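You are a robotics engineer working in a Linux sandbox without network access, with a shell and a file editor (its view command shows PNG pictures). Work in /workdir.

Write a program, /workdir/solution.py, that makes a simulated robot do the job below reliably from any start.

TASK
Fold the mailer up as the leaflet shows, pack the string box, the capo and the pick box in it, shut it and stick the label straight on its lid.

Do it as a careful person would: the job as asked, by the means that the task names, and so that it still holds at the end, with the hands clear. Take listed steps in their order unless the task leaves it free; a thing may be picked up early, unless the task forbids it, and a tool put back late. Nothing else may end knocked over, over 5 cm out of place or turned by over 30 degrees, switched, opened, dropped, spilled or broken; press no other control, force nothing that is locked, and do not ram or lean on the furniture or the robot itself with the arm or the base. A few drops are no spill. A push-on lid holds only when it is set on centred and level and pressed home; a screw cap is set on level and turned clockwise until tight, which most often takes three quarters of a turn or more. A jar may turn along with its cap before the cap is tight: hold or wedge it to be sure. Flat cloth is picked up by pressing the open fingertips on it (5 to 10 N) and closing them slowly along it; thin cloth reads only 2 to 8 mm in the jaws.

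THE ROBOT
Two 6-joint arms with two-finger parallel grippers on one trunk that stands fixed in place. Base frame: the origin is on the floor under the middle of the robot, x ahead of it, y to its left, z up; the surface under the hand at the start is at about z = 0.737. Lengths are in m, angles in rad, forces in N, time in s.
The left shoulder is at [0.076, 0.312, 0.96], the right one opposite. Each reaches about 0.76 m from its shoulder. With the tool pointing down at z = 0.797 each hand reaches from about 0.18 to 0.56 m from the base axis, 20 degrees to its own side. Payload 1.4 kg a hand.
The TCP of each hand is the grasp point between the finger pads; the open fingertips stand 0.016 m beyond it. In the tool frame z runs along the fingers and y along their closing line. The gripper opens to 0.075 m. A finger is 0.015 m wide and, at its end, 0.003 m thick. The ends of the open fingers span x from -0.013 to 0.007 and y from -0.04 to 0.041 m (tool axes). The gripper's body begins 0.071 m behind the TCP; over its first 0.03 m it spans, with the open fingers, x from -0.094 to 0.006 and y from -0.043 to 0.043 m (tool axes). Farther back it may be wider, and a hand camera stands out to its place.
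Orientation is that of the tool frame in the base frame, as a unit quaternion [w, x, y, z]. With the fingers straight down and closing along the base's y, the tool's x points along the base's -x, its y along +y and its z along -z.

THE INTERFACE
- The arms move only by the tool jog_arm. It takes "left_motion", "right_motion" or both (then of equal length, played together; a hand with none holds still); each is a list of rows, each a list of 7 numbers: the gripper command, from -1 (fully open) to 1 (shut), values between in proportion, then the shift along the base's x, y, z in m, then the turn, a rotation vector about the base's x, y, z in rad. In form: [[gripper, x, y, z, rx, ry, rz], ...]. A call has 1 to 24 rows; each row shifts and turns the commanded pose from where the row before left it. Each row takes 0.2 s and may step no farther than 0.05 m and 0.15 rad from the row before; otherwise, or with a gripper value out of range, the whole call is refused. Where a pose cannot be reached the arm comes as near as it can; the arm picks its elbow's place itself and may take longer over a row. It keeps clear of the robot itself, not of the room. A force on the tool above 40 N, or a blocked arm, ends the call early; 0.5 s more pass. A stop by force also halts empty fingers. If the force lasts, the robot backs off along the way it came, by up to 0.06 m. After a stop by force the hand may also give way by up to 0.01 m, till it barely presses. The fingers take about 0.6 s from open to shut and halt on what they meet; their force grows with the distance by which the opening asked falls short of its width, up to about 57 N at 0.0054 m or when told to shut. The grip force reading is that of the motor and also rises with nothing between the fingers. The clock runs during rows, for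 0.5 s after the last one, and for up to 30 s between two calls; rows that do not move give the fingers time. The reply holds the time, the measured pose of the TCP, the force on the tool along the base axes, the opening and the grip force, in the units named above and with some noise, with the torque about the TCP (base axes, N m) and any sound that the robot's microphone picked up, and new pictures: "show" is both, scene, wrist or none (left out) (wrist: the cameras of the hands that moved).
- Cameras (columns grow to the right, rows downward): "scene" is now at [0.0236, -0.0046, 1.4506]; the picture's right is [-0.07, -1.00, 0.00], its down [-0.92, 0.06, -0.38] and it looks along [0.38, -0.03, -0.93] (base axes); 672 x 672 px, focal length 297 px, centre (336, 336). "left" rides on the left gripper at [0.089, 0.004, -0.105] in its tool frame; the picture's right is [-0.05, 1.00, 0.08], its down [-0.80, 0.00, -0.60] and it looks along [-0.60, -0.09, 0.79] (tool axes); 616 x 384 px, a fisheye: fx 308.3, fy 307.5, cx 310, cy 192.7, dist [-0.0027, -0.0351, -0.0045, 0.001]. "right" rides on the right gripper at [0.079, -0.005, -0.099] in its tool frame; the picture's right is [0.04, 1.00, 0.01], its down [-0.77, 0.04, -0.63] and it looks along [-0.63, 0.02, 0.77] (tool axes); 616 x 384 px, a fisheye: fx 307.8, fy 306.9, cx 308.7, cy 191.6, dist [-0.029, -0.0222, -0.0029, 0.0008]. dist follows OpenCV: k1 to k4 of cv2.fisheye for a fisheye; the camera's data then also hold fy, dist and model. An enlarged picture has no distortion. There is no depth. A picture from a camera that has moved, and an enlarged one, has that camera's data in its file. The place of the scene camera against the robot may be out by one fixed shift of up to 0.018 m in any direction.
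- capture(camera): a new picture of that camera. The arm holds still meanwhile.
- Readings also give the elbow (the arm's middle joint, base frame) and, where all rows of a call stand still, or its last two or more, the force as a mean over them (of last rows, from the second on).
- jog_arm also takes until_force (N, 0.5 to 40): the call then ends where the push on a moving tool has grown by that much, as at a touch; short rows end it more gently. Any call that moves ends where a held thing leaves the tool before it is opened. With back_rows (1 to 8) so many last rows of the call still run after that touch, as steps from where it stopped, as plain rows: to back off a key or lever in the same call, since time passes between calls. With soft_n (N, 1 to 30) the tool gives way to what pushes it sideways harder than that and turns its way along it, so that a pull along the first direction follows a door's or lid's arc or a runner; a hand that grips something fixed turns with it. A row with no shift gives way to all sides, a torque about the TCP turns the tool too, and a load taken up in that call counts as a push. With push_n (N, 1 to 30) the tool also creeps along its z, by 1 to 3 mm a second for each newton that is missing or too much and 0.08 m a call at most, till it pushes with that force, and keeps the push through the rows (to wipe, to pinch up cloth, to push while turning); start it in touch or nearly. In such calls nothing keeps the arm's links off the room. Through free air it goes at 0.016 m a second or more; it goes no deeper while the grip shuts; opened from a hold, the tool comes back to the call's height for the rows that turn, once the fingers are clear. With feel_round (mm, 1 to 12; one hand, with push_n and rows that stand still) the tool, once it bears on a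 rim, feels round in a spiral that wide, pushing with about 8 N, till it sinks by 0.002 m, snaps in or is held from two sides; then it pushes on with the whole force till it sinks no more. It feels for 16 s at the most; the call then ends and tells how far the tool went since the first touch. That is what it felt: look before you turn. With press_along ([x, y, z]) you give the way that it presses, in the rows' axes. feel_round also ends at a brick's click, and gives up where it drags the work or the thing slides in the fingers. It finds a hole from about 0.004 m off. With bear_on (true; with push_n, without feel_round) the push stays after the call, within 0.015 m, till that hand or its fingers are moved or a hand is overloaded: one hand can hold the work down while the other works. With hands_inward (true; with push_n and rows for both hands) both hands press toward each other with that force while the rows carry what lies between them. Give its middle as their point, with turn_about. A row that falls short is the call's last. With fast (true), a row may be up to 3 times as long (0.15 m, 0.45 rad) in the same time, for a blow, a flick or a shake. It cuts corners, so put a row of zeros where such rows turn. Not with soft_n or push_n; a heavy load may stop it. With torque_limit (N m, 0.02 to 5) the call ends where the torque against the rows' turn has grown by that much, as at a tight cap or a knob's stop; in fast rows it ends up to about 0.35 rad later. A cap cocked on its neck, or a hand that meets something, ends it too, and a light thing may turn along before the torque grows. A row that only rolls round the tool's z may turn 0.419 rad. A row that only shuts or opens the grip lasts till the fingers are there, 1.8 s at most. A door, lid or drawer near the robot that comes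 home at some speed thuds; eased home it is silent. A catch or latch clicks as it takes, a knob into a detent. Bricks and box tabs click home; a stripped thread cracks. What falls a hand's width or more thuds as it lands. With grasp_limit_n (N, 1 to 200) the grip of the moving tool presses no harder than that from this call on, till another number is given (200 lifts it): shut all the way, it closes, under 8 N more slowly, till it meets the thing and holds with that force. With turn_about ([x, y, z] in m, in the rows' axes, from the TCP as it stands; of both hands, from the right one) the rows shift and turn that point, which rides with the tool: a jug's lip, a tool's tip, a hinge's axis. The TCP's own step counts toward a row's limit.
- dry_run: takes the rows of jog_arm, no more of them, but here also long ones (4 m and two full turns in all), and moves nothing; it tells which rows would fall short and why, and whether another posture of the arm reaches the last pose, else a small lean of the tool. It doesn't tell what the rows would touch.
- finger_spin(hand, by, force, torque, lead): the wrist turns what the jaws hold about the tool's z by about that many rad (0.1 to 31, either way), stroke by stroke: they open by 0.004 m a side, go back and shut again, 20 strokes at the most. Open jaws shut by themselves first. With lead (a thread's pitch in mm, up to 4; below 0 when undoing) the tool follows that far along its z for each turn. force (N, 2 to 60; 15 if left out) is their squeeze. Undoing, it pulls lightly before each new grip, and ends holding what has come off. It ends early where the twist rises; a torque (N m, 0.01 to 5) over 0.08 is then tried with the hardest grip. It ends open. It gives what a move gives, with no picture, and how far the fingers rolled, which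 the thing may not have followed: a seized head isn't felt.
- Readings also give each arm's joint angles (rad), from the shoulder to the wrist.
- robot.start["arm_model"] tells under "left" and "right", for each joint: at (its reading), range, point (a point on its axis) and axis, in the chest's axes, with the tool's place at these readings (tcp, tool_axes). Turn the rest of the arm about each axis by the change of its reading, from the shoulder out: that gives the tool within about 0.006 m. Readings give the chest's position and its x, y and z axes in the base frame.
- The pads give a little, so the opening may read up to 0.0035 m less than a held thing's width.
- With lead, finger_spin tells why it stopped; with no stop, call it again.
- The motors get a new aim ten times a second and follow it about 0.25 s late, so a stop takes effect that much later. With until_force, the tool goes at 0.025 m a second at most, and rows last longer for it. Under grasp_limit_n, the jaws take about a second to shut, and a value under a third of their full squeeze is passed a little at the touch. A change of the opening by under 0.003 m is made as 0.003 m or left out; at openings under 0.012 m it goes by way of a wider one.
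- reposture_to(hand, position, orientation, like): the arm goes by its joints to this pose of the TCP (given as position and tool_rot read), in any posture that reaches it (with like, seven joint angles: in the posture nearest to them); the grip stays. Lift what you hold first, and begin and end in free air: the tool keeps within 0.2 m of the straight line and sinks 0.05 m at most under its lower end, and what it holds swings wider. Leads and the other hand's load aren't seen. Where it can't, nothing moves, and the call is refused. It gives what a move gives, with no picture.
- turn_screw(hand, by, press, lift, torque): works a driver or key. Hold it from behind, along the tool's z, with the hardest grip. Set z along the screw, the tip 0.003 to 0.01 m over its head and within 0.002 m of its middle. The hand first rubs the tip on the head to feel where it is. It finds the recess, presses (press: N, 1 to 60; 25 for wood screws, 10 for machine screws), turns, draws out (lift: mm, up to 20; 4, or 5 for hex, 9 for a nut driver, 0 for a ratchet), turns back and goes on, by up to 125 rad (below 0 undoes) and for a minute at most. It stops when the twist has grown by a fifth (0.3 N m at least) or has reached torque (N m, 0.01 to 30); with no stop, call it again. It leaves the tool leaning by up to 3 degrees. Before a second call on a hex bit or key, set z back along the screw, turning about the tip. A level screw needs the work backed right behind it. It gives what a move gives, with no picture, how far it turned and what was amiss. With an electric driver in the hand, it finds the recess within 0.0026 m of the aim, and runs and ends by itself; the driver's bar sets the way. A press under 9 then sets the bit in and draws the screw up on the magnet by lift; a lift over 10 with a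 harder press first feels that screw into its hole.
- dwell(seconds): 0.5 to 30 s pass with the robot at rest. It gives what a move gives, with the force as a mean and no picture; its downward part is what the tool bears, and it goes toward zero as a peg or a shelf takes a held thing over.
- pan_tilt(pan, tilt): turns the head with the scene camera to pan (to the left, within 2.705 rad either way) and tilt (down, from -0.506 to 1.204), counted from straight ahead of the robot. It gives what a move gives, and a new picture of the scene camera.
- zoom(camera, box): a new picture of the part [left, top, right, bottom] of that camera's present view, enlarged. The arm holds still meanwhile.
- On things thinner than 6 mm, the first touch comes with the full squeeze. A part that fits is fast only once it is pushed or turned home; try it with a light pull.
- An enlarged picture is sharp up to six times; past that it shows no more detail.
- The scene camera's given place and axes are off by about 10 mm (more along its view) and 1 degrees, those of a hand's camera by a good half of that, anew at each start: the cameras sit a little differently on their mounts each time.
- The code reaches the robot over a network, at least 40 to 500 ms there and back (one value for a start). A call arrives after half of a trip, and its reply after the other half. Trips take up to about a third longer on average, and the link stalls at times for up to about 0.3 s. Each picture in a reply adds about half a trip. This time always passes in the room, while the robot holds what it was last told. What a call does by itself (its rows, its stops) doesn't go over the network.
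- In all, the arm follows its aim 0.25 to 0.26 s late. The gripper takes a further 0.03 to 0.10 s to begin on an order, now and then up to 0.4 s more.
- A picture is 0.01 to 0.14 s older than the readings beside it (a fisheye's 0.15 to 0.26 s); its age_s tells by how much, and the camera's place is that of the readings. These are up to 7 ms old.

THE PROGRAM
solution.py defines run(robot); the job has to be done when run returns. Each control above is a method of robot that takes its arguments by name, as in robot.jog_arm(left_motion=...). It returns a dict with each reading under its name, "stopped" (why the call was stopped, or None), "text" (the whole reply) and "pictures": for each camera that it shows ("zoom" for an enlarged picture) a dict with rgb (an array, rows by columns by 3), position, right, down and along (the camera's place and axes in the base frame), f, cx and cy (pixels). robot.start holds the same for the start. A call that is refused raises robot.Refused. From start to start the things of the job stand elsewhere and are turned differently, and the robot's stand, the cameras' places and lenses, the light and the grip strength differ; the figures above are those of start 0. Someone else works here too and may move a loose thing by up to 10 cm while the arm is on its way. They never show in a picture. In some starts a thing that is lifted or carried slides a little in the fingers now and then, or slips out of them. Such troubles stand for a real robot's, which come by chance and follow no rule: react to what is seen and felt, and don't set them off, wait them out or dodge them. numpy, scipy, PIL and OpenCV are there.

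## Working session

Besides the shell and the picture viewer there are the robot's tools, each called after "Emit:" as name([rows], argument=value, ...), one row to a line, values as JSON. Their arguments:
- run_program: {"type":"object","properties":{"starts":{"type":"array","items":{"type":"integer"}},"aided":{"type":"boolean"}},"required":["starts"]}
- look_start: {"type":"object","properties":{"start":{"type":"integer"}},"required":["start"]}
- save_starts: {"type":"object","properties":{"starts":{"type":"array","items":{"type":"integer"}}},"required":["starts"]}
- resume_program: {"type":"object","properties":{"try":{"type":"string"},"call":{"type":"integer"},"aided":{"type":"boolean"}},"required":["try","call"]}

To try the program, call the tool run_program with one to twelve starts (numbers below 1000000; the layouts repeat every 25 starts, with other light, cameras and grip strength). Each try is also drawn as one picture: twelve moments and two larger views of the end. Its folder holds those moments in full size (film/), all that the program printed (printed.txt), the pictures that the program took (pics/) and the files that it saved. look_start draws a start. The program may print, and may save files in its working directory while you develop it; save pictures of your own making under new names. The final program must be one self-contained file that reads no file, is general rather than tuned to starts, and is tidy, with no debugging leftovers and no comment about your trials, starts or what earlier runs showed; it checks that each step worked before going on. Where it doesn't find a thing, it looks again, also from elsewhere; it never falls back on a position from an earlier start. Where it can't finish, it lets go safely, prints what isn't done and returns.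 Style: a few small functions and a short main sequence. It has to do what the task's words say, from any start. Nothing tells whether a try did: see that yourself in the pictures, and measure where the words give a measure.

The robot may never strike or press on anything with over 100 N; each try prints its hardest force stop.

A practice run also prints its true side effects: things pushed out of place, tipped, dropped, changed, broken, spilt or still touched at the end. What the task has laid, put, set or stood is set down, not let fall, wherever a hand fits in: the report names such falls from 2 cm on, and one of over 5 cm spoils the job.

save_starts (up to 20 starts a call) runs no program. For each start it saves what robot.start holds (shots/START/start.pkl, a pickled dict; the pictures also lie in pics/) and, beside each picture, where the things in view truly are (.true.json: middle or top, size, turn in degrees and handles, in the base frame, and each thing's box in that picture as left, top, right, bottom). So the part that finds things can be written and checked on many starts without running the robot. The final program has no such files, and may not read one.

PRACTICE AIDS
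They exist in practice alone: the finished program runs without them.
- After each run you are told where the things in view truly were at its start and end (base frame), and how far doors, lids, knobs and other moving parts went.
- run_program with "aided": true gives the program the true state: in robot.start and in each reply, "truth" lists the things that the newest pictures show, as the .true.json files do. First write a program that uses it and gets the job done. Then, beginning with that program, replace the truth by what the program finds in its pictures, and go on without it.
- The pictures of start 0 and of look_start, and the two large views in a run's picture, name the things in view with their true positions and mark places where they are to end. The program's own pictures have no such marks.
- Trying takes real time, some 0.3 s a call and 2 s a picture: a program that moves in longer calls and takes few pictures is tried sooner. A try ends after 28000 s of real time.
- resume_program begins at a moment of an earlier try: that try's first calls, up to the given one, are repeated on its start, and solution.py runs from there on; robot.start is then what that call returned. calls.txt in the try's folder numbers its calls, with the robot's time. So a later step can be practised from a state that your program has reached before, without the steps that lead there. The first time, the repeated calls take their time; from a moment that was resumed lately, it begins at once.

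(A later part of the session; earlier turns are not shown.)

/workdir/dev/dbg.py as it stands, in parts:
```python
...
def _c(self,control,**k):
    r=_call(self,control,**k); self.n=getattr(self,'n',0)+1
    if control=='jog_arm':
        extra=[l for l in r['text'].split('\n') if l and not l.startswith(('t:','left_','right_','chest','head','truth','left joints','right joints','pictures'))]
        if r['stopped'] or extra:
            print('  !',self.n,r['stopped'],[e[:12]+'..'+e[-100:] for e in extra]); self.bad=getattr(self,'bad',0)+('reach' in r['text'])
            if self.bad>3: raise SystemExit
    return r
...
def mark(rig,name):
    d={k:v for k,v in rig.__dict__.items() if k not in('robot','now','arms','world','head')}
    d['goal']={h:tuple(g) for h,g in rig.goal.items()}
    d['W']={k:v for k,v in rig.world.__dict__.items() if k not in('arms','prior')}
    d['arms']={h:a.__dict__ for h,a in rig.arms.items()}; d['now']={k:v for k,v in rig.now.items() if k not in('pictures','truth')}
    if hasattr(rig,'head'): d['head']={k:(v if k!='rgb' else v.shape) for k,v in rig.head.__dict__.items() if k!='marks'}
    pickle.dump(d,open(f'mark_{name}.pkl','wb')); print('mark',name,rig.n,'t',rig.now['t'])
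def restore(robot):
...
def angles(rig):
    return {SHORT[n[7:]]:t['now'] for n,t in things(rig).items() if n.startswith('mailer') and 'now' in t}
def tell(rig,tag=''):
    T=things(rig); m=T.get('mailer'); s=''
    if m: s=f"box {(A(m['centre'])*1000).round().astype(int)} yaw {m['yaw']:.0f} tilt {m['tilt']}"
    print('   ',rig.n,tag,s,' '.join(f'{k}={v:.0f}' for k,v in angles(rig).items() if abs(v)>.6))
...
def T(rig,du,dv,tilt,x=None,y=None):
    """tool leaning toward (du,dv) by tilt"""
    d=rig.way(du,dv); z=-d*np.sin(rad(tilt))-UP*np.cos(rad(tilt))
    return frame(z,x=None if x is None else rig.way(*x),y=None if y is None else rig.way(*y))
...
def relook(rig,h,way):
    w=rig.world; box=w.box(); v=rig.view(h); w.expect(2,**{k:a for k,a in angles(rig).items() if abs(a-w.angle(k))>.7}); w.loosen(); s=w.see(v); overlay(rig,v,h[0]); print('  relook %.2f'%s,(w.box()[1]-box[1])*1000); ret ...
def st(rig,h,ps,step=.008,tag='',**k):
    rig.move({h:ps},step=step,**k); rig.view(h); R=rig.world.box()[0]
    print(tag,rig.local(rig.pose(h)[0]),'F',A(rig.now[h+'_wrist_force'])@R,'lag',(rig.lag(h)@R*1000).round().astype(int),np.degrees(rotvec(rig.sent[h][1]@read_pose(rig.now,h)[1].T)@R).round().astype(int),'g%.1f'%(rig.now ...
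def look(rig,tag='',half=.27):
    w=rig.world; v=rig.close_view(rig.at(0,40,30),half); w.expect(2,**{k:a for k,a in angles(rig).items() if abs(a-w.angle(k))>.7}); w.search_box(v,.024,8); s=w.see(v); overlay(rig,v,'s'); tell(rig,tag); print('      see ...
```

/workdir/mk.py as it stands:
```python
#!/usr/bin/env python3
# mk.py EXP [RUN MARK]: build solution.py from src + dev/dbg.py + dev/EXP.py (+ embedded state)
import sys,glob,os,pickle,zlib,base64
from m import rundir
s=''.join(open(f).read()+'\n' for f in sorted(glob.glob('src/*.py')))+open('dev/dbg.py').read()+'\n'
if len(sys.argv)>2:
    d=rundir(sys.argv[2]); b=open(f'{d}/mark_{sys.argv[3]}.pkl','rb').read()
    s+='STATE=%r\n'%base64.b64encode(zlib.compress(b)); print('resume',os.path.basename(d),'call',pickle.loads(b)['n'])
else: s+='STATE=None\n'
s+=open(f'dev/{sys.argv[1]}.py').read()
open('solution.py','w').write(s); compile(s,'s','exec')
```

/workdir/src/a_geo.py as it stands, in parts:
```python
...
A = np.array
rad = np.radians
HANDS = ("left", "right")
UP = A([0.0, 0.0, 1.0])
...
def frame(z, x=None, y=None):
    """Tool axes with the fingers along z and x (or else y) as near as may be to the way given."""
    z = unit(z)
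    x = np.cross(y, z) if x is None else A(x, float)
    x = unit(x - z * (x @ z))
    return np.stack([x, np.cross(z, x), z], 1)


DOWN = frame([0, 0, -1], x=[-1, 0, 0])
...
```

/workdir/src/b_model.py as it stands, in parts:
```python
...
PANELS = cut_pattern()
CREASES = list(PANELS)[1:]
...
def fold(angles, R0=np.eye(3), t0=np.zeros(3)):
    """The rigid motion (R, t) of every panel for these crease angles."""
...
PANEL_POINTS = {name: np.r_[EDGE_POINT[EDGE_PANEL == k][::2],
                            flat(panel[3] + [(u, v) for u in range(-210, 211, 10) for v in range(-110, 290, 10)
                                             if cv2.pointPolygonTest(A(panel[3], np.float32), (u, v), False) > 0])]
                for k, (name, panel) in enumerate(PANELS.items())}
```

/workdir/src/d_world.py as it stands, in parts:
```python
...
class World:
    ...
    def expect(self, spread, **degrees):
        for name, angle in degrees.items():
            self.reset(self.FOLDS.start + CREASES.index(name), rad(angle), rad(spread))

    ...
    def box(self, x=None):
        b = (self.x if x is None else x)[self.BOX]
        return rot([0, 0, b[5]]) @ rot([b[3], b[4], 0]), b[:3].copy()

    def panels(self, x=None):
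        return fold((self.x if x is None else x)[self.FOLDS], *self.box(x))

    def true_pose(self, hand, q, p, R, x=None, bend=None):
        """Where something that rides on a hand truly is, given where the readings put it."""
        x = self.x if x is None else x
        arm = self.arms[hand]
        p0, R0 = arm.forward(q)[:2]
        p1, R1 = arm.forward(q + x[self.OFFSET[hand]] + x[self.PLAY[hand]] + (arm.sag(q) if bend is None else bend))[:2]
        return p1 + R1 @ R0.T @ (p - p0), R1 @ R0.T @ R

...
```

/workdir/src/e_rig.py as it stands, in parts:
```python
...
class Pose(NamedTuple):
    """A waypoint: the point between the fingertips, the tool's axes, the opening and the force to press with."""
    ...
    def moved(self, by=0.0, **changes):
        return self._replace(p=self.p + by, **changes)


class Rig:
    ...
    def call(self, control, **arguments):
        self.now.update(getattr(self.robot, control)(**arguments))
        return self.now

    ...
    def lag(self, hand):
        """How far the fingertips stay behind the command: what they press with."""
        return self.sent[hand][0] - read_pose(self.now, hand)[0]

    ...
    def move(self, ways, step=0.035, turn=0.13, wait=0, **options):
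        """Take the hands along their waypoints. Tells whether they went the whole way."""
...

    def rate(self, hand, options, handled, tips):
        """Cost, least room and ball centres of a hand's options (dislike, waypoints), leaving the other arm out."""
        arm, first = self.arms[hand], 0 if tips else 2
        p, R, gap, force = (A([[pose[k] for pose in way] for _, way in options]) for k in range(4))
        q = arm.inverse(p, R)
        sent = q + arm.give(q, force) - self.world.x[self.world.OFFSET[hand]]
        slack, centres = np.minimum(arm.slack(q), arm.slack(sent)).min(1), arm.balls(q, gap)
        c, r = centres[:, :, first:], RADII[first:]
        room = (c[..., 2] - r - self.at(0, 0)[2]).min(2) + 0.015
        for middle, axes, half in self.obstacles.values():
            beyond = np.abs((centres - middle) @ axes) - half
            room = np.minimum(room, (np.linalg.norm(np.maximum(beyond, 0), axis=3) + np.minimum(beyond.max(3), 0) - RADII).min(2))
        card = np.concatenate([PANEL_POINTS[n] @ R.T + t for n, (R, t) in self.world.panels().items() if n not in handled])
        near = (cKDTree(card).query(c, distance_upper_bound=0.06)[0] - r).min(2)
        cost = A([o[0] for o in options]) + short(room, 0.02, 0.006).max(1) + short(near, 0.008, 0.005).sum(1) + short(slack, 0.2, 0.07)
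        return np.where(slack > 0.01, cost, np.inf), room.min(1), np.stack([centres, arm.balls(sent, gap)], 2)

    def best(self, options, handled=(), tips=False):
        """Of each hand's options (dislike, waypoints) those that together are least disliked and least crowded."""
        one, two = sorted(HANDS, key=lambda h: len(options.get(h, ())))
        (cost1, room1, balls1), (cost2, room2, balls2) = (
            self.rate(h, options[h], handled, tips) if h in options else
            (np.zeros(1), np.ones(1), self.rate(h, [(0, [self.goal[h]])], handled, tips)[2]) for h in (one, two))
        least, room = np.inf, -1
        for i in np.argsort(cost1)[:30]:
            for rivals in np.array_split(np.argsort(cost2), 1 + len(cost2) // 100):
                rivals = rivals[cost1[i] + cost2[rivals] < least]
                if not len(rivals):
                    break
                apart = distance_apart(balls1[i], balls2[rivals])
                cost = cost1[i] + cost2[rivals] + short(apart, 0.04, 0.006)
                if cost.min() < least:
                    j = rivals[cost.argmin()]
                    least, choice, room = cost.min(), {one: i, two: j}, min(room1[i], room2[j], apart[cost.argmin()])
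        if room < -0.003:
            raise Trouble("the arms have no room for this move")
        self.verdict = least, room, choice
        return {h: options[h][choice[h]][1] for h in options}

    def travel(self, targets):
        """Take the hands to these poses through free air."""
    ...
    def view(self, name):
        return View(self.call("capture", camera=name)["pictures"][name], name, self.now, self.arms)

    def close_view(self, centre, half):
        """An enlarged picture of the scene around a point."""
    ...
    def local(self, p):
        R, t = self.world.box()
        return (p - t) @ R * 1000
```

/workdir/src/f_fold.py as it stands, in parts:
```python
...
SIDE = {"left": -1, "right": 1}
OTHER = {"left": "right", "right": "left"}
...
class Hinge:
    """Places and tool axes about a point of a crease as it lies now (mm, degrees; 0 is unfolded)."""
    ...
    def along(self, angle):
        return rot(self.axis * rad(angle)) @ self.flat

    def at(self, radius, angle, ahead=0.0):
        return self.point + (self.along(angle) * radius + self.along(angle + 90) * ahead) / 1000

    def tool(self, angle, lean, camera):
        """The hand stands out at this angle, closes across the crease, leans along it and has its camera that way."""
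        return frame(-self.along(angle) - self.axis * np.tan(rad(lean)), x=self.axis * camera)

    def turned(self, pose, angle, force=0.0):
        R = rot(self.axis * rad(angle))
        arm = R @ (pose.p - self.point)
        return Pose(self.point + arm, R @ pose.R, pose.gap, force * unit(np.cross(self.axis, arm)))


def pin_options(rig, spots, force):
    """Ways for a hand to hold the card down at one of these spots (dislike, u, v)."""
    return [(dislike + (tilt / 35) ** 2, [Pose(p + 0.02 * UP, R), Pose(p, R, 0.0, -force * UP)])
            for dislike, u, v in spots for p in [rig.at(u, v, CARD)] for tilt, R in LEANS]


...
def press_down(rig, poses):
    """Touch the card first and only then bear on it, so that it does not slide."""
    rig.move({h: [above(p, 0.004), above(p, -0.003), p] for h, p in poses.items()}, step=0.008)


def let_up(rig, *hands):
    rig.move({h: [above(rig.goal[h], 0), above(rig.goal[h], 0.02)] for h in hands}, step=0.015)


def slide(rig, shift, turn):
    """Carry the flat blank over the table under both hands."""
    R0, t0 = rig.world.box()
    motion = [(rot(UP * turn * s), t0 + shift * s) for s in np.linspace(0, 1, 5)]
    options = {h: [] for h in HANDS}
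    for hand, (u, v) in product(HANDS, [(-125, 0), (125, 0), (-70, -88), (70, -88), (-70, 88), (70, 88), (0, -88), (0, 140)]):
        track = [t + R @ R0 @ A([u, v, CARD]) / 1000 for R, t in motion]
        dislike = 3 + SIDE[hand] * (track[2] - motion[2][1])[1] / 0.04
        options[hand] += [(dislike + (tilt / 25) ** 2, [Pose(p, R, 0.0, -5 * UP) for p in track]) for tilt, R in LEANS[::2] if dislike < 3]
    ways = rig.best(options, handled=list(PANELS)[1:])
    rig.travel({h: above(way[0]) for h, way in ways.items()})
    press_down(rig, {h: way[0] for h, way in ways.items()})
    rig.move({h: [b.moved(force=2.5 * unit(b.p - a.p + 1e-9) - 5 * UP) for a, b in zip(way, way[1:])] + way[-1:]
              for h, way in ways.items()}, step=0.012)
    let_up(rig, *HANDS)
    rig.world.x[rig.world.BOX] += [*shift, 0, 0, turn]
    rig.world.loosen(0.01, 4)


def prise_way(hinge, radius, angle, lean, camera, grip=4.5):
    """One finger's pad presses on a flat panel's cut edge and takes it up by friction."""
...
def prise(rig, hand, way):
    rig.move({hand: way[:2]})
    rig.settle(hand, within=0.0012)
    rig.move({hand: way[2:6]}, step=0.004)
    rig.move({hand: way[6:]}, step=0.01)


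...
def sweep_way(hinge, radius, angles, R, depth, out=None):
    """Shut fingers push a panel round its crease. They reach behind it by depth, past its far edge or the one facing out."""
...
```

View /tmp/a.png

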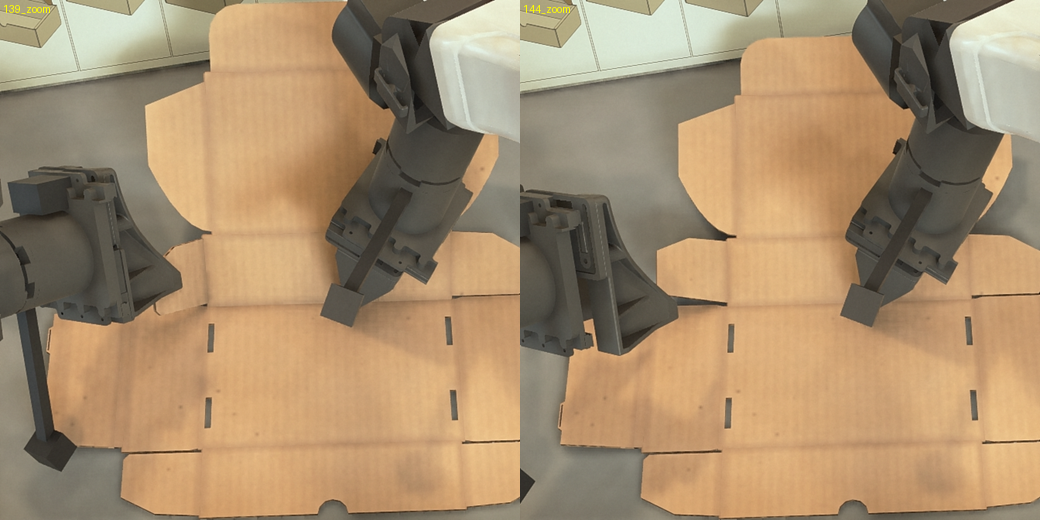

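```bash
cd /workdir && python3 - <<'E'
s=open('src/e_rig.py').read()
s=s.replace('''    def rate(self, hand, options, handled, tips):
        """Cost, least room and ball centres of a hand's options (dislike, waypoints), leaving the other arm out."""
''','''    def track(self, hand, way, most=0.03, **options):
        """Follow waypoints against a load, making up for the arm's give after each."""
        for pose in way:
            self.move({hand: [pose]}, **options)
            trim = self.trim[hand] + 0.8 * (pose.p - self.pose(hand)[0])
            self.trim[hand] = trim / max(1, np.linalg.norm(trim) / most)

    def rate(self, hand, options, card, tips):
        """Cost, least room and ball centres of a hand's options (dislike, waypoints), leaving the other arm out."""
''')
s=s.replace('''        card = np.concatenate([PANEL_POINTS[n] @ R.T + t for n, (R, t) in self.world.panels().items() if n not in handled])
''','')
s=s.replace('''    def best(self, options, handled=(), tips=False):''','''    def best(self, options, cards=None, tips=False):''')
s=s.replace('''        (cost1, room1, balls1), (cost2, room2, balls2) = (
            self.rate(h, options[h], handled, tips) if h in options else
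            (np.zeros(1), np.ones(1), self.rate(h, [(0, [self.goal[h]])], handled, tips)[2]) for h in (one, two))''','''        cards = {**dict.fromkeys(HANDS, self.world.card()), **(cards or {})}
        (cost1, room1, balls1), (cost2, room2, balls2) = (
            self.rate(h, options[h], cards[h], tips) if h in options else
            (np.zeros(1), np.ones(1), self.rate(h, [(0, [self.goal[h]])], cards[h], tips)[2]) for h in (one, two))''')
open('src/e_rig.py','w').write(s)
s=open('src/d_world.py').read()
s=s.replace('''    def true_pose(''','''    def card(self, without=(), **degrees):
        """Points all over the mailer, as it is and on the way to these crease angles."""
        now = self.x[self.FOLDS]
        later = [rad(degrees[name]) if name in degrees else angle for name, angle in zip(CREASES, now)]
        return np.concatenate([PANEL_POINTS[name] @ R.T + t for angles in np.linspace(now, later, 6 if degrees else 1)
                               for name, (R, t) in fold(angles, *self.box()).items() if name not in without])

    def true_pose(''',1)
open('src/d_world.py','w').write(s)
s=open('src/f_fold.py').read()
s=s.replace("ways = rig.best(options, handled=list(PANELS)[1:])","ways = rig.best(options)")
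s=s.replace('''def slide(rig''','''def set_to(rig, hand, options, spots, force, handled, **degrees):
    """Choose a hand's way, bring it to the beginning, and let the other hand hold the card down clear of the fold."""
    other, world = OTHER[hand], rig.world
    ways = rig.best({hand: options, other: pin_options(rig, spots, force)}, {hand: world.card(handled), other: world.card(**degrees)})
    rig.travel({hand: ways[hand][0], other: ways[other][0]})
    press_down(rig, {other: ways[other][1]})
    return ways[hand]


def slide(rig''',1)
open('src/f_fold.py','w').write(s)
E
cat >> dev/dbg.py <<'E'
def tr(rig,h,ps,step=.012,tag='',pic=True,**k):
    for p in ps:
        rig.track(h,[p],step=step,**k); R=rig.world.box()[0]
        if pic: rig.view(h)
        else: rig.close_view(rig.at(0,20,30),.2)
        print(tag,rig.local(rig.pose(h)[0]).round().astype(int),'e',((p.p-rig.pose(h)[0])@R*1000).round().astype(int),'F',A(rig.now[h+'_wrist_force'])@R,'lag',(rig.lag(h)@R*1000).round().astype(int),'g%.1f'%(rig.now[h+'_finger_gap']*1000),end=''); tell(rig)
E
cat > dev/x10.py <<'E'
def run(robot):
    rig=restore(robot); w=rig.world; L,R=HANDS
    w.expect(2,bearL=30,back=17); let_up(rig,R)
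    wall=Hinge(rig,'back',-82); opts=[]
    for tilt,az,cam in product((55,62,69),(-10,0,10,20),(1,-1)):
        T_=T(rig,-np.cos(rad(az)),np.sin(rad(az)),tilt,x=(0,cam,0))
        way=sweep_way(wall,50,(15,30,45,60,75,90,105,120,132,142),T_,13,rig.way(-1,0))
        way=[p.moved(UP*max(0,rig.at(0,0,3)[2]-p.p[2])) for p in way]
        opts.append((abs(tilt-62)/10+abs(az-10)/20,[way[0].moved(rig.way(-1,0,.3)*.08)]+way))
    way=set_to(rig,L,opts,[(abs(u+70)/30,u,v) for u in(-70,-50,-30) for v in(-35,-50)],14,['back','bearL','lid','wingL'],back=142)
    rig.move({L:[way[1].moved(rig.way(-1,0,.1)*.04)]}); mark(rig,'pre')
    tr(rig,L,way[1:],pic=False); rig.call('dwell',seconds=5); tr(rig,L,way[-1:],pic=False)
    rig.trim[L]*=0; tr(rig,L,[way[-3].moved(wall.along(30)*.01),way[-5].moved(wall.along(0)*.02)],pic=False); mark(rig,'back')
E
./mk.py x10 036 lift && python3 dev/mock.py 13 | grep -E "plan|mock|ERR|!"
```

```text
resume 036_start13 call 116
  plan cost 19.7 room 10 0.3s l d1.2 [-159  114   26] tilt 55@-180 cam@-90 | r d2.5 [-70 -50  23] tilt 55@-90 cam@-18
mock calls 31 t 20.5
```

Emit:
resume_program(try="036_start13", call=116, aided=true)

```text
start 13: the program ran to its end; ended at 182 s after 31 calls; force stops 0; side effects: pa mailer is still touched; picture: runs/037_start13/film.png
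truly, at the start (base frame, m): mailer middle [0.399, 0.083, 0.751], turned -89.0 degrees; string box middle [0.335, 0.376, 0.764], turned -79.0 degrees; mailer inside top [0.403, 0.083, 0.753], turned -89.0 degrees; capo middle [0.419, 0.398, 0.765], turned -76.0 degrees; pick box middle [0.491, 0.401, 0.765], turned -145.0 degrees; label middle [0.572, -0.274, 0.825], turned -74.0 degrees; mailer right front ear middle [0.313, -0.04, 0.751], turned to -0.0 degrees (shut 90.0, open 0.0); mailer left inner wall middle [0.397, 0.27, 0.751], turned to 0.0 degrees (shut 90.0, open 0.0); mailer left wall top middle [0.398, 0.24, 0.751], turned to 0.0 degrees (shut 90.0, open 0.0); mailer front wall middle [0.31, 0.082, 0.751], turned to 0.0 degrees (shut 90.0, open 0.0); mailer left front ear middle [0.31, 0.204, 0.751], turned to -0.0 degrees (shut 90.0, open 0.0); mailer left outer wall middle [0.398, 0.209, 0.751], turned to 0.0 degrees (shut 90.0, open 0.0); spares tray middle [0.419, 0.398, 0.755], turned -76.0 degrees; mailer right outer wall middle [0.4, -0.043, 0.751], turned to 0.0 degrees (shut 90.0, open 0.0); mailer right wall top middle [0.401, -0.074, 0.751], turned to 0.0 degrees (shut 90.0, open 0.0); mailer right inner wall middle [0.401, -0.104, 0.751], turned to 0.0 degrees (shut 90.0, open 0.0)
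truly, at the end (base frame, m): mailer middle [0.418, 0.029, 0.751], turned -96.0 degrees; string box middle [0.335, 0.376, 0.764], turned -79.0 degrees; mailer inside top [0.422, 0.029, 0.753], turned -96.0 degrees; capo middle [0.419, 0.398, 0.765], turned -76.0 degrees; pick box middle [0.491, 0.401, 0.765], turned -145.0 degrees; label middle [0.572, -0.274, 0.825], turned -74.0 degrees; mailer left back ear middle [0.509, 0.133, 0.779], turned to 49.9 degrees (shut 90.0, open 0.0); mailer left front ear middle [0.342, 0.159, 0.752], turned to 0.1 degrees (shut 90.0, open 0.0); mailer front wall middle [0.329, 0.038, 0.751], turned to 0.8 degrees (shut 90.0, open 0.0); mailer left outer wall middle [0.43, 0.154, 0.752], turned to 0.8 degrees (shut 90.0, open 0.0); mailer left lid wing middle [0.601, 0.119, 0.783], turned to 1.3 degrees (shut 90.0, open 0.0); mailer left wall top middle [0.433, 0.185, 0.752], turned to 1.1 degrees (shut 90.0, open 0.0); mailer back wall middle [0.505, 0.02, 0.759], turned to 16.4 degrees (shut 90.0, open 0.0); mailer left inner wall middle [0.436, 0.215, 0.754], turned to 1.1 degrees (shut 90.0, open 0.0); mailer lid middle [0.589, 0.012, 0.782], turned to -1.2 degrees (shut 90.0, open 0.0); mailer right front ear middle [0.318, -0.084, 0.751], turned to 0.0 degrees (shut 90.0, open 0.0)
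truly, parts that move: mailer right front ear turns from 90 (shut) to 0 (open) degrees: -0 at the start, -0 to -0 on the way, 0 at the end; mailer left inner wall turns from 90 (shut) to 0 (open) degrees: 0 at the start, 0 to 1.2 on the way, 1.1 at the end; mailer left wall top turns from 90 (shut) to 0 (open) degrees: 0 at the start, 0 to 1.1 on the way, 1.1 at the end; mailer front wall turns from 90 (shut) to 0 (open) degrees: 0 at the start, 0 to 8.6 on the way, 0.8 at the end; mailer left front ear turns from 90 (shut) to 0 (open) degrees: -0 at the start, -0 to 0.1 on the way, 0.1 at the end; mailer left outer wall turns from 90 (shut) to 0 (open) degrees: 0 at the start, 0 to 1.7 on the way, 0.8 at the end; mailer right outer wall turns from 90 (shut) to 0 (open) degrees: 0 at the start, 0 to 0.1 on the way, 0.1 at the end; mailer right wall top turns from 90 (shut) to 0 (open) degrees: 0 at the start, 0 to 0 on the way, 0 at the end
  plan cost 19.7 room 10 0.3s l d1.2 [-159  114   26] tilt 55@-180 cam@-90 | r d2.5 [-70 -50  23] tilt 55@-90 cam@-18
mark pre 120 t 157.1
 [-93 116   1] e [11 -1  2] F [-3.5 -0.5  2.4] lag [12 -2  2] g0.0    122  box [425  35 751] yaw -90 tilt 0 bearL=30 outerL=1 topL=1 back=16 innerL=1
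 [-79 116   5] e [-3 -2  6] F [-0.5  3.  -1.1] lag [ 7 -4  7] g0.0    124  box [421  31 751] yaw -94 tilt 0 bearL=35 wingL=1 topL=1 back=19 innerL=1
 [-81 110  20] e [-1 -2  5] F [-0.7  3.4 -2. ] lag [ 6 -5 11] g0.0    126  box [421  31 752] yaw -94 tilt 1 bearL=44 wingL=1 topL=1 back=25 innerL=1
 [-82 103  36] e [ 0 -5  1] F [-0.3  3.3 -3.2] lag [  7 -10  11] g0.0    128  box [420  31 757] yaw -94 tilt 5 bearL=43 wingL=1 front=5 outerL=1 topL=1 back=28 innerL=1
 [-85  94  46] e [ 3 -9  1] F [-2.6  5.8 -2.5] lag [ 10 -18  12] g0.0    130  box [420  31 760] yaw -94 tilt 8 bearL=47 wingL=1 front=8 outerL=2 topL=1 back=31 innerL=1
 [-76  55  55] e [-6 13 -4] F [-0.8 -1.2  1.2] lag [ 3 -3  8] g0.0    132  box [418  29 751] yaw -96 tilt 0 bearL=95 front=1 outerL=1 topL=1 innerL=1 back=17 wingL=1 lid=-1
 [-79  50  54] e [-3  5 -2] F [-0.1  1.3 -0.3] lag [1 0 6] g0.0    134  box [418  29 751] yaw -96 tilt 0 bearL=94 front=1 outerL=1 topL=1 innerL=1 back=17 wingL=1 lid=-1
 [-82  43  49] e [0 0 0] F [ 0.6  0.4 -0.1] lag [ 2 -1  6] g0.0    136  box [418  29 751] yaw -96 tilt 0 bearL=85 outerL=1 front=1 topL=1 innerL=1 back=16 wingL=1 lid=-1
 [-82  34  46] e [ 0 -2 -3] F [-0.4  0.7  0.9] lag [ 1 -3  4] g0.0    138  box [418  29 751] yaw -96 tilt 0 bearL=69 outerL=1 front=1 topL=1 innerL=1 back=16 wingL=1 lid=-1
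 [-82  24  36] e [0 2 1] F [-0.5  0.4  0.6] lag [ 2 -1  6] g0.0    140  box [418  29 751] yaw -96 tilt 0 outerL=1 bearL=50 topL=1 front=1 innerL=1 back=16 wingL=1 lid=-1
 [-82  25  37] e [0 1 0] F [ 1.3  0.  -0.2] lag [2 0 6] g0.0    143  box [418  29 751] yaw -96 tilt 0 outerL=1 bearL=50 topL=1 front=1 innerL=1 back=16 wingL=1 lid=-1
 [-82  51  52] e [0 0 1] F [-0.3 -0.6 -0.4] lag [0 0 1] g0.0    145  box [418  29 751] yaw -96 tilt 0 bearL=50 front=1 outerL=1 topL=1 innerL=1 back=16 wingL=1 lid=-1
 [-81  89  50] e [-1 -1  1] F [-0.5 -1.1  0.1] lag [-1 -1  2] g0.0    147  box [418  29 751] yaw -96 tilt 0 bearL=50 front=1 outerL=1 wingL=1 topL=1 back=16 innerL=1 lid=-1
mark back 147 t 181.9
```

```bash
cd /workdir && python3 - <<'E'
import glob,subprocess,os
f=sorted(glob.glob('runs/037*/pics/*zoom.png'))
print([os.path.basename(x)[:3] for x in f])
subprocess.run(['python3','m.py','last','400','3']+[os.path.basename(x)[:3] for x in f[:6]])
E
```

```text
runs/037_start13 6 (1200, 800)
['146', '154', '156', '158', '160', '162', '165', '167', '169', '171', '173', '177', '179', '181']
```

View /tmp/a.png

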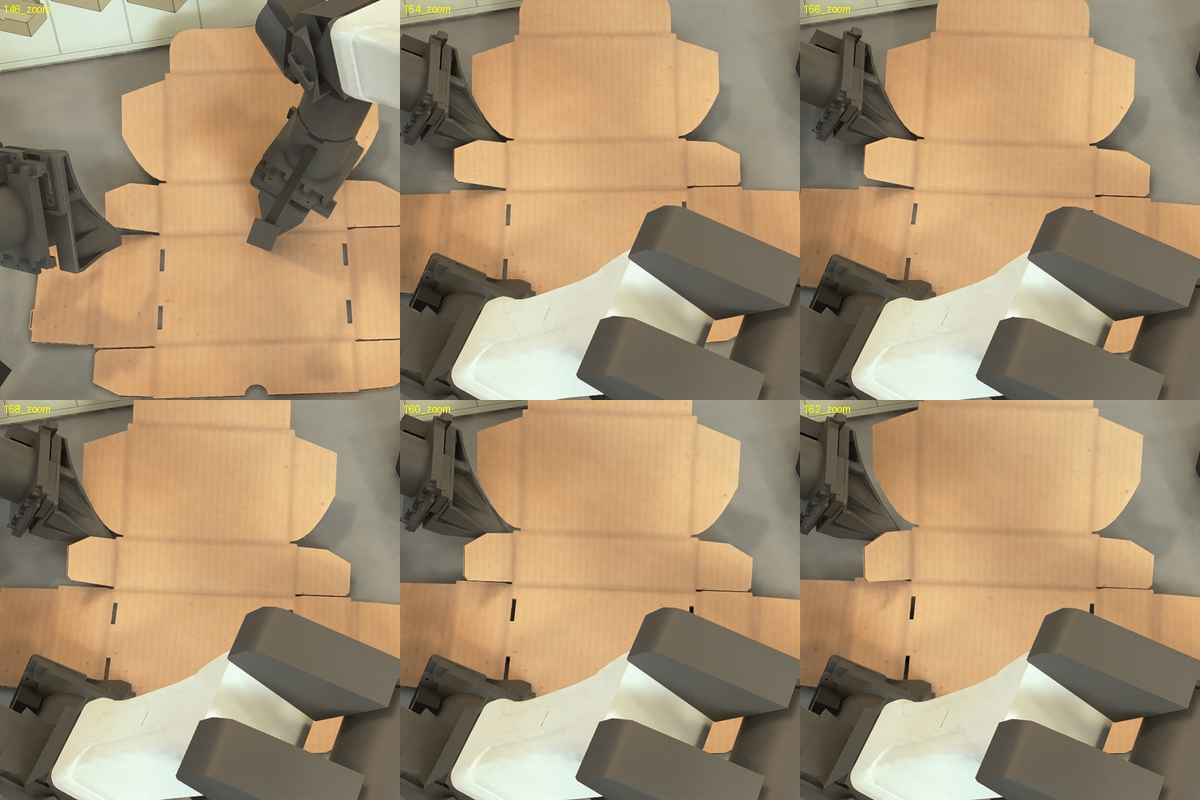

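```bash
cd /workdir && cat >> dev/dbg.py <<'E'
def moment(rig,h,hinge):
    F=A(rig.now[h+'_wrist_force']); Tq=A(rig.now[h+'_wrist_torque']); tcp=A(rig.now[h+'_position'])
    return -(Tq+np.cross(tcp-hinge.point,F))@hinge.axis
E
cat > dev/x10.py <<'E'
def run(robot):
    rig=restore(robot); w=rig.world; L,R=HANDS
    w.expect(2,bearL=55); let_up(rig,R); wall=Hinge(rig,'back',0); g=rig.goal[L]
    rig.travel({R:Pose(A([.26,-.3,.93]),DOWN)})
    for a in(10,20,30,40,50,60,70,60,50,40,30):
        rig.move({L:[wall.turned(g,a).moved(force=-2*UP)]},turn=.06,wait=2); rig.close_view(rig.at(0,40,30),.22)
        print(a,'M %.2f'%moment(rig,L,wall),A(rig.now[L+'_wrist_force'])@w.box()[0],end=''); tell(rig)
E
./mk.py x10 036 pinch && python3 dev/mock.py 13 | grep -E "plan|mock|ERR|!"
```

```text
resume 036_start13 call 100
mock calls 24 t 21.3
```

Emit:
resume_program(try="036_start13", call=100, aided=true)

```text
start 13: the program ran to its end; ended at 160 s after 24 calls; force stops 1, the hardest at 49 N; side effects: pa mailer left back ear is still touched; picture: runs/038_start13/film.png
truly, at the start (base frame, m): mailer middle [0.399, 0.083, 0.751], turned -89.0 degrees; string box middle [0.335, 0.376, 0.764], turned -79.0 degrees; mailer inside top [0.403, 0.083, 0.753], turned -89.0 degrees; capo middle [0.419, 0.398, 0.765], turned -76.0 degrees; pick box middle [0.491, 0.401, 0.765], turned -145.0 degrees; label middle [0.572, -0.274, 0.825], turned -74.0 degrees; mailer right front ear middle [0.313, -0.04, 0.751], turned to -0.0 degrees (shut 90.0, open 0.0); mailer left inner wall middle [0.397, 0.27, 0.751], turned to 0.0 degrees (shut 90.0, open 0.0); mailer left wall top middle [0.398, 0.24, 0.751], turned to 0.0 degrees (shut 90.0,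 open 0.0); mailer front wall middle [0.31, 0.082, 0.751], turned to 0.0 degrees (shut 90.0, open 0.0); mailer left front ear middle [0.31, 0.204, 0.751], turned to -0.0 degrees (shut 90.0, open 0.0); mailer left outer wall middle [0.398, 0.209, 0.751], turned to 0.0 degrees (shut 90.0, open 0.0); spares tray middle [0.419, 0.398, 0.755], turned -76.0 degrees; mailer right outer wall middle [0.4, -0.043, 0.751], turned to 0.0 degrees (shut 90.0, open 0.0); mailer right wall top middle [0.401, -0.074, 0.751], turned to 0.0 degrees (shut 90.0, open 0.0); mailer right inner wall middle [0.401, -0.104, 0.751], turned to 0.0 degrees (shut 90.0, open 0.0)
truly, at the end (base frame, m): mailer middle [0.437, 0.029, 0.751], turned -89.0 degrees; string box middle [0.335, 0.376, 0.764], turned -79.0 degrees; mailer inside top [0.441, 0.029, 0.753], turned -89.0 degrees; capo middle [0.419, 0.398, 0.765], turned -76.0 degrees; pick box middle [0.491, 0.401, 0.765], turned -145.0 degrees; label middle [0.572, -0.274, 0.825], turned -74.0 degrees; mailer left back ear middle [0.508, 0.141, 0.784], turned to 55.2 degrees (shut 90.0, open 0.0); mailer left outer wall middle [0.436, 0.155, 0.751], turned to 0.3 degrees (shut 90.0, open 0.0); mailer left wall top middle [0.435, 0.186, 0.751], turned to 1.1 degrees (shut 90.0, open 0.0); mailer left lid wing middle [0.596, 0.138, 0.812], turned to 0.0 degrees (shut 90.0, open 0.0); mailer left inner wall middle [0.435, 0.217, 0.753], turned to 1.2 degrees (shut 90.0, open 0.0); mailer back wall middle [0.522, 0.03, 0.766], turned to 31.7 degrees (shut 90.0, open 0.0); mailer lid middle [0.596, 0.031, 0.812], turned to 0.1 degrees (shut 90.0, open 0.0); mailer left front ear middle [0.348, 0.151, 0.752], turned to 1.0 degrees (shut 90.0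, open 0.0); mailer front wall middle [0.348, 0.028, 0.752], turned to 1.1 degrees (shut 90.0, open 0.0); mailer tuck flap middle [0.667, 0.032, 0.856], turned to 0.0 degrees (shut 90.0, open 0.0)
truly, parts that move: mailer right front ear turns from 90 (shut) to 0 (open) degrees: -0 at the start, -0 to -0 on the way, -0 at the end; mailer left inner wall turns from 90 (shut) to 0 (open) degrees: 0 at the start, 0 to 1.2 on the way, 1.2 at the end; mailer left wall top turns from 90 (shut) to 0 (open) degrees: 0 at the start, 0 to 1.1 on the way, 1.1 at the end; mailer front wall turns from 90 (shut) to 0 (open) degrees: 0 at the start, 0 to 2.7 on the way, 1.1 at the end; mailer left front ear turns from 90 (shut) to 0 (open) degrees: -0 at the start, -0 to 1 on the way, 1 at the end; mailer left outer wall turns from 90 (shut) to 0 (open) degrees: 0 at the start, 0 to 0.9 on the way, 0.3 at the end; mailer right outer wall turns from 90 (shut) to 0 (open) degrees: 0 at the start, 0 to 0.1 on the way, 0.1 at the end; mailer right wall top turns from 90 (shut) to 0 (open) degrees: 0 at the start, 0 to 0 on the way, 0 at the end
10 M 0.20 [-1.1  0.4  3.2]    104  box [427  33 751] yaw -88 tilt 0 bearL=55 outerL=1 topL=1 innerL=1 back=9
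20 M 0.23 [-1.1 -0.3  4.4]    106  box [428  32 751] yaw -88 tilt 0 bearL=54 outerL=1 topL=1 innerL=1 back=18
30 M 0.20 [-3.1 -1.6  6.7]    108  box [429  32 751] yaw -88 tilt 0 bearL=54 outerL=1 topL=1 innerL=1 back=28
40 M 0.21 [-2.1 -1.9  6.3]    110  box [431  29 751] yaw -87 tilt 0 bearL=53 topL=1 innerL=1 back=38
50 M 0.20 [-1.4 -1.7  5.4]    112  box [433  27 751] yaw -87 tilt 0 bearL=53 topL=1 innerL=1 back=49
60 M 1.74 [-1.9 -1.3 12. ]    114  box [435  26 751] yaw -87 tilt 0 bearL=52 topL=1 innerL=1 back=59
  ! 115 stopped in row 4 (left hand): the force on the tool passed its limit at 49 N (the readings are from after the stop); the commanded pose is now the measured one ['stops so far..stops so far: 1, the hardest at 49 N', 'stopped in r..its limit at 49 N (the readings are from after the stop); the commanded pose is now the measured one']
70 M 0.49 [-0.3  0.3  2.6]    116  box [440  25 760] yaw -83 tilt 5 bearL=49 topL=1 innerL=1 back=58 fearL=1 front=3
  ! 117 None ['stops so far..stops so far: 1, the hardest at 49 N']
60 M 0.67 [-0.8 -3.   6.9]    118  box [439  27 751] yaw -85 tilt 0 bearL=51 topL=1 innerL=1 back=59 fearL=1 front=1
  ! 119 None ['stops so far..stops so far: 1, the hardest at 49 N']
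50 M 0.12 [0.2 0.6 3.2]    120  box [441  27 751] yaw -87 tilt 0 bearL=54 topL=1 innerL=1 back=51 fearL=1 front=1
  ! 121 None ['stops so far..stops so far: 1, the hardest at 49 N']
40 M 0.10 [-0.1  0.3  3.1]    122  box [438  29 751] yaw -89 tilt 0 bearL=55 topL=1 innerL=1 back=41 fearL=1 front=1
  ! 123 None ['stops so far..stops so far: 1, the hardest at 49 N']
30 M 0.04 [-0.2  0.6  3.7]    124  box [437  29 751] yaw -89 tilt 0 bearL=55 topL=1 innerL=1 back=32 fearL=1 front=1
```

```bash
cd /workdir && sed -i "s/'left joints','right joints','pictures'/'left joints','right joints','pictures','stops so far'/" dev/dbg.py && cat > dev/x10.py <<'E'
def run(robot):
    rig=restore(robot); w=rig.world; L,R=HANDS
    w.expect(2,bearL=30,back=17); let_up(rig,R)
    wall=Hinge(rig,'back',-100); opts=[]
    for tilt,az,cam in product((62,69,76),(-20,-10,0,10),(1,-1)):
        T_=T(rig,-np.cos(rad(az)),np.sin(rad(az)),tilt,x=(0,cam,0))
        way=sweep_way(wall,125,(15,30,45,60,75,90,105,120,132,140),T_,33,rig.way(-1,0))
        way=[p.moved(UP*max(0,rig.at(0,0,3)[2]-p.p[2])) for p in way]
        opts.append((abs(tilt-72)/10+abs(az)/20,[way[0].moved(rig.way(-1,0,.3)*.06)]+way))
    way=set_to(rig,L,opts,[(abs(u)/30+abs(v+15)/15,u,v) for u in(0,20,40) for v in(-15,-25,-35)],13,['lid','wingL'],back=140)
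    mark(rig,'pre')
    tr(rig,L,way[1:],pic=False); rig.call('dwell',seconds=5); tr(rig,L,way[-1:],pic=False)
    rig.trim[L]*=0; tr(rig,L,[way[-4],way[-6],way[-7]],pic=False); mark(rig,'back')
E
./mk.py x10 036 lift && python3 dev/mock.py 13 | grep -E "plan|mock|ERR|!"
```

```text
resume 036_start13 call 116
  plan cost 14.5 room 17 0.4s l d2.0 [-157  194   20] tilt 62@-160 cam@-75 | r d4.2 [ 40 -35  23] tilt 43@-90 cam@23
mock calls 33 t 27.000000000000004
```

Emit:
resume_program(try="036_start13", call=116, aided=true)

```text
start 13: the program ran to its end; ended at 189 s after 33 calls; force stops 0; side effects: pa mailer is still touched; picture: runs/039_start13/film.png
truly, at the start (base frame, m): mailer middle [0.399, 0.083, 0.751], turned -89.0 degrees; string box middle [0.335, 0.376, 0.764], turned -79.0 degrees; mailer inside top [0.403, 0.083, 0.753], turned -89.0 degrees; capo middle [0.419, 0.398, 0.765], turned -76.0 degrees; pick box middle [0.491, 0.401, 0.765], turned -145.0 degrees; label middle [0.572, -0.274, 0.825], turned -74.0 degrees; mailer right front ear middle [0.313, -0.04, 0.751], turned to -0.0 degrees (shut 90.0, open 0.0); mailer left inner wall middle [0.397, 0.27, 0.751], turned to 0.0 degrees (shut 90.0, open 0.0); mailer left wall top middle [0.398, 0.24, 0.751], turned to 0.0 degrees (shut 90.0, open 0.0); mailer front wall middle [0.31, 0.082, 0.751], turned to 0.0 degrees (shut 90.0, open 0.0); mailer left front ear middle [0.31, 0.204, 0.751], turned to -0.0 degrees (shut 90.0, open 0.0); mailer left outer wall middle [0.398, 0.209, 0.751], turned to 0.0 degrees (shut 90.0, open 0.0); spares tray middle [0.419, 0.398, 0.755], turned -76.0 degrees; mailer right outer wall middle [0.4, -0.043, 0.751], turned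 to 0.0 degrees (shut 90.0, open 0.0); mailer right wall top middle [0.401, -0.074, 0.751], turned to 0.0 degrees (shut 90.0, open 0.0); mailer right inner wall middle [0.401, -0.104, 0.751], turned to 0.0 degrees (shut 90.0, open 0.0)
truly, at the end (base frame, m): mailer middle [0.43, 0.034, 0.751], turned -91.0 degrees; string box middle [0.335, 0.376, 0.764], turned -79.0 degrees; mailer inside top [0.434, 0.034, 0.753], turned -91.0 degrees; capo middle [0.419, 0.398, 0.765], turned -76.0 degrees; pick box middle [0.491, 0.401, 0.765], turned -145.0 degrees; label middle [0.572, -0.274, 0.825], turned -74.0 degrees; mailer left lid wing middle [0.518, 0.139, 0.859], turned to 17.9 degrees (shut 90.0, open 0.0); mailer front wall middle [0.341, 0.036, 0.752], turned to 1.3 degrees (shut 90.0, open 0.0); mailer right front ear middle [0.34, -0.086, 0.752], turned to 1.4 degrees (shut 90.0, open 0.0); mailer right outer wall middle [0.428, -0.092, 0.752], turned to 1.0 degrees (shut 90.0, open 0.0); mailer left back ear middle [0.497, 0.153, 0.78], turned to 27.1 degrees (shut 90.0, open 0.0); mailer right wall top middle [0.427, -0.122, 0.752], turned to 0.0 degrees (shut 90.0, open 0.0); mailer back wall middle [0.506, 0.033, 0.774], turned to 56.7 degrees (shut 90.0, open 0.0); mailer lid middle [0.522, 0.033, 0.857], turned to 32.4 degrees (shut 90.0, open 0.0); mailer right back ear middle [0.504, -0.089, 0.773], turned to -0.0 degrees (shut 90.0, open 0.0); mailer right inner wall middle [0.427, -0.153, 0.753], turned to -0.0 degrees (shut 90.0, open 0.0)
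truly, parts that move: mailer right front ear turns from 90 (shut) to 0 (open) degrees: -0 at the start, -0 to 1.5 on the way, 1.4 at the end; mailer left inner wall turns from 90 (shut) to 0 (open) degrees: 0 at the start, 0 to 1.2 on the way, 1.2 at the end; mailer left wall top turns from 90 (shut) to 0 (open) degrees: 0 at the start, 0 to 4.9 on the way, 2.2 at the end; mailer front wall turns from 90 (shut) to 0 (open) degrees: 0 at the start, 0 to 3.8 on the way, 1.3 at the end; mailer left front ear turns from 90 (shut) to 0 (open) degrees: -0 at the start, -0 to -0 on the way, 0 at the end; mailer left outer wall turns from 90 (shut) to 0 (open) degrees: 0 at the start, -7.6 to 0.9 on the way, -0 at the end; mailer right outer wall turns from 90 (shut) to 0 (open) degrees: 0 at the start, 0 to 1.7 on the way, 1 at the end; mailer right wall top turns from 90 (shut) to 0 (open) degrees: 0 at the start, 0 to 0 on the way, 0 at the end
  plan cost 14.5 room 17 0.4s l d2.0 [-157  194   20] tilt 62@-160 cam@-75 | r d4.2 [ 40 -35  23] tilt 43@-90 cam@23
mark pre 120 t 157.7
 [-101  196    2] e [ 1 -2  1] F [-2.2  0.8  0.9] lag [ 3 -3  0] g0.0    122  box [428  37 751] yaw -89 tilt 0 bearL=30 back=17
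 [-102  191   13] e [ 2  2 11] F [-0.6  0.7 -0.1] lag [ 4  0 11] g0.0    124  box [428  37 751] yaw -89 tilt 0 wingL=3 bearL=30 back=21
 [-102  181   55] e [2 0 3] F [-1.   2.4 -1.8] lag [ 5 -1 12] g0.0    126  box [430  35 751] yaw -91 tilt 0 wingL=9 bearL=30 lid=4 back=34
 [-103  160   86] e [ 3 -2  3] F [-0.5  2.7 -3.3] lag [ 8 -3 15] g0.0    128  box [431  34 753] yaw -92 tilt 2 wingL=14 front=2 bearL=30 lid=6 back=43
 [-101  127  112] e [ 1 -2  2] F [-1.5  3.8 -2.9] lag [ 9 -4 17] g0.0    130  box [431  34 755] yaw -92 tilt 4 wingL=31 front=4 outerR=1 bearL=30 lid=6 back=53
 [-101   90  132] e [ 1 -6 -5] F [-0.9  4.1 -0.8] lag [ 10 -10  11] g0.0    132  box [431  34 755] yaw -92 tilt 4 wingL=34 front=4 outerR=1 bearL=30 back=70 lid=6
 [-97  48 133] e [-3 -4 -7] F [-1.   2.1 -0.6] lag [  7 -12   4] g0.0    134  box [430  35 751] yaw -91 tilt 0 wingL=23 front=1 outerR=1 back=94 bearL=30 lid=8
 [-99  18 126] e [ -1  -9 -10] F [-1.6  3.2  1.2] lag [  7 -20  -4] g0.0    136  box [430  35 753] yaw -91 tilt 1 wingL=30 front=1 fearR=1 outerR=1 back=102 bearL=30 lid=14 outerL=-5
 [-99 -14 103] e [-1 -1 -3] F [-2.4  2.2  2.5] lag [  6 -20  -5] g0.0    138  box [430  35 754] yaw -91 tilt 2 wingL=39 front=1 fearR=2 outerR=2 lid=34 bearL=30 back=106 outerL=-8 topL=5
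 [-97 -37  91] e [-3  7 -4] F [-2.9  0.4  3.5] lag [  3 -12  -9] g0.0    140  box [430  35 753] yaw -91 tilt 1 wingL=28 front=1 lid=55 fearR=1 outerR=1 back=104 outerL=-6 bearL=29 topL=5
 [-96 -34  89] e [-4  4 -2] F [-1.1 -0.3  3. ] lag [  0  -9 -10] g0.0    143  box [430  34 752] yaw -91 tilt 1 wingL=28 front=1 lid=61 fearR=1 outerR=1 outerL=-3 back=99 bearL=27 topL=2
 [-99  45 127] e [-1 -1 -1] F [ 0.9 -1.4  0.5] lag [-1 -1 -1] g0.0    145  box [430  34 751] yaw -91 tilt 0 wingL=20 front=1 fearR=1 outerR=1 bearL=27 back=78 lid=39
 [-100  124  114] e [0 1 0] F [ 0.2 -2.7  0. ] lag [-1  0  0] g0.0    147  box [430  34 751] yaw -91 tilt 0 wingL=18 front=1 fearR=1 outerR=1 bearL=27 lid=32 back=57
 [-99 157  89] e [-1  2  1] F [-0.5 -0.4  0.3] lag [-1  1  0] g0.0    149  box [430  34 751] yaw -91 tilt 0 wingL=18 front=1 fearR=1 outerR=1 bearL=27 back=57 lid=32
mark back 149 t 188.9
```

```bash
cd /workdir && cat > src/g_walls.py <<'E'
# ---------------------------------------------------------------- front and back walls

END = {"left": "L", "right": "R"}
FORE = {"front": -1, "back": 1}


def tilted(rig, toward, tilt, camera):
    """Tool axes for a hand that leans by tilt toward a way (u, v), with its camera toward a way (u, v, w)."""
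    return frame(-rig.way(*toward) * np.sin(rad(tilt)) - UP * np.cos(rad(tilt)), x=rig.way(*camera))


def ear_handle_options(rig, hand, wall):
    """Ways to prise an ear up a little, take it by its faces and tip its wall up with it."""
    name, crease = wall[0] + "ear" + END[hand], Hinge(rig, wall, 0)
    edge, ear = Hinge(rig, name, 82 * FORE[wall]), Hinge(rig, name, 88 * FORE[wall])
    for slant, lean, camera in product((-8, 0, 8), (-20, -10, 0, 10, 20), (1, -1)):
        R = ear.tool(29, lean, camera)
        fork = [Pose(ear.at(r, 0, height), R, 0.03) for r, height in ((75, 40), (66, 20), (62, 12), (38, 12))]
        held = Pose(ear.at(36, 29), R)
        yield (slant / 5) ** 2 + abs(lean) / 20, prise_way(edge, 57.2, 33, slant, camera, 3.5) + fork + [
            held.moved(gap=0.012), held] + [crease.turned(held, a) for a in (16, 33)]


def lid_sweep_options(rig, hand, peak):
    """Ways to take the lid, and the back wall with it, up and over by a finger behind its wing."""
    s, start = SIDE[hand], rig.world.angle("back")
    for near, far, tilt in product((-0.6, -0.35, -0.1), (-0.1, 0.1), (60, 70)):
        way = []
        for angle in (start - 3, *np.linspace(start + 10, peak, 9)):
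            def varied(*values):
                return np.interp(angle, (10, 35, 70, 100), values)
            R = tilted(rig, (s, varied(near, near / 2, far, far)), varied(62, 80, 75, tilt), (0, -1, 0))
            u = varied(113, 110, 103, 96)
            pose = sweep_way(Hinge(rig, "back", s * u), varied(130, 130, 125, 115), [angle], R, 133 - u, rig.way(s, 0))[0]
            way.append(pose.moved(UP * max(0, rig.at(0, 0, 3)[2] - pose.p[2])))
        yield -2 * near - 4 * far, [way[0].moved(rig.way(s, 0, 0.4) * 0.06), way[0].moved(rig.way(s, 0) * 0.035)] + way
E
cat > dev/x11.py <<'E'
def run(robot):
    rig=restore(robot); w=rig.world; L,R=HANDS
    for wall in('back','front'):
        f=FORE[wall]; ear=wall[0]+'earL'
        way=set_to(rig,L,list(ear_handle_options(rig,L,wall)),[(abs(u-10)/30+(50-v)/20,u,f*v) for u in(-10,20,50) for v in(30,48)],12,[ear,wall,'outerL'],**{wall:33})
        way=relook(rig,L,way); prise(rig,L,way[:10]); tell(rig); rig.trim[L]*=0
        st(rig,L,[way[9].moved(rig.way(-1,0,.5)*.012,force=np.zeros(3))],.01,'off')
        rig.move({L:way[10:12]}); st(rig,L,way[12:14],.008,'fork'); st(rig,L,way[14:16],.008,'pinch',wait=3); st(rig,L,way[16:],.008,'lift',turn=.08)
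        P=way[-1]; rig.move({L:[P.moved(gap=.025)]},wait=2); st(rig,L,[P.moved(-P.R[:,2]*.045,gap=.025)],.02,'out'); let_up(rig,R)
        look(rig); mark(rig,wall)
    way=set_to(rig,L,list(lid_sweep_options(rig,L,146)),[(abs(u)/30+abs(v+15)/15,u,v) for u in(0,20,40) for v in(-15,-25,-35)],13,['lid','wingL'],back=140)
    mark(rig,'pre'); rig.move({L:way[1:2]})
    tr(rig,L,way[2:],pic=False); rig.call('dwell',seconds=5); tr(rig,L,way[-1:],pic=False)
    rig.trim[L]*=0; rig.move({L:way[-2:-8:-1]}); look(rig); mark(rig,'up')
E
./mk.py x11 030 slid && python3 dev/mock.py 13 | grep -E "plan|mock|ERR|!"
```

```text
resume 030_start13 call 36
  plan cost 1.1 room 16 1.0s l d0.0 [-134   82   25] tilt 6@-180 cam@-90 | r d0.6 [20 48 23] tilt 15@-90 cam@-121
ERROR Trouble('the arms have no room for this move') [('run', 991), ('set_to', 802)]
```

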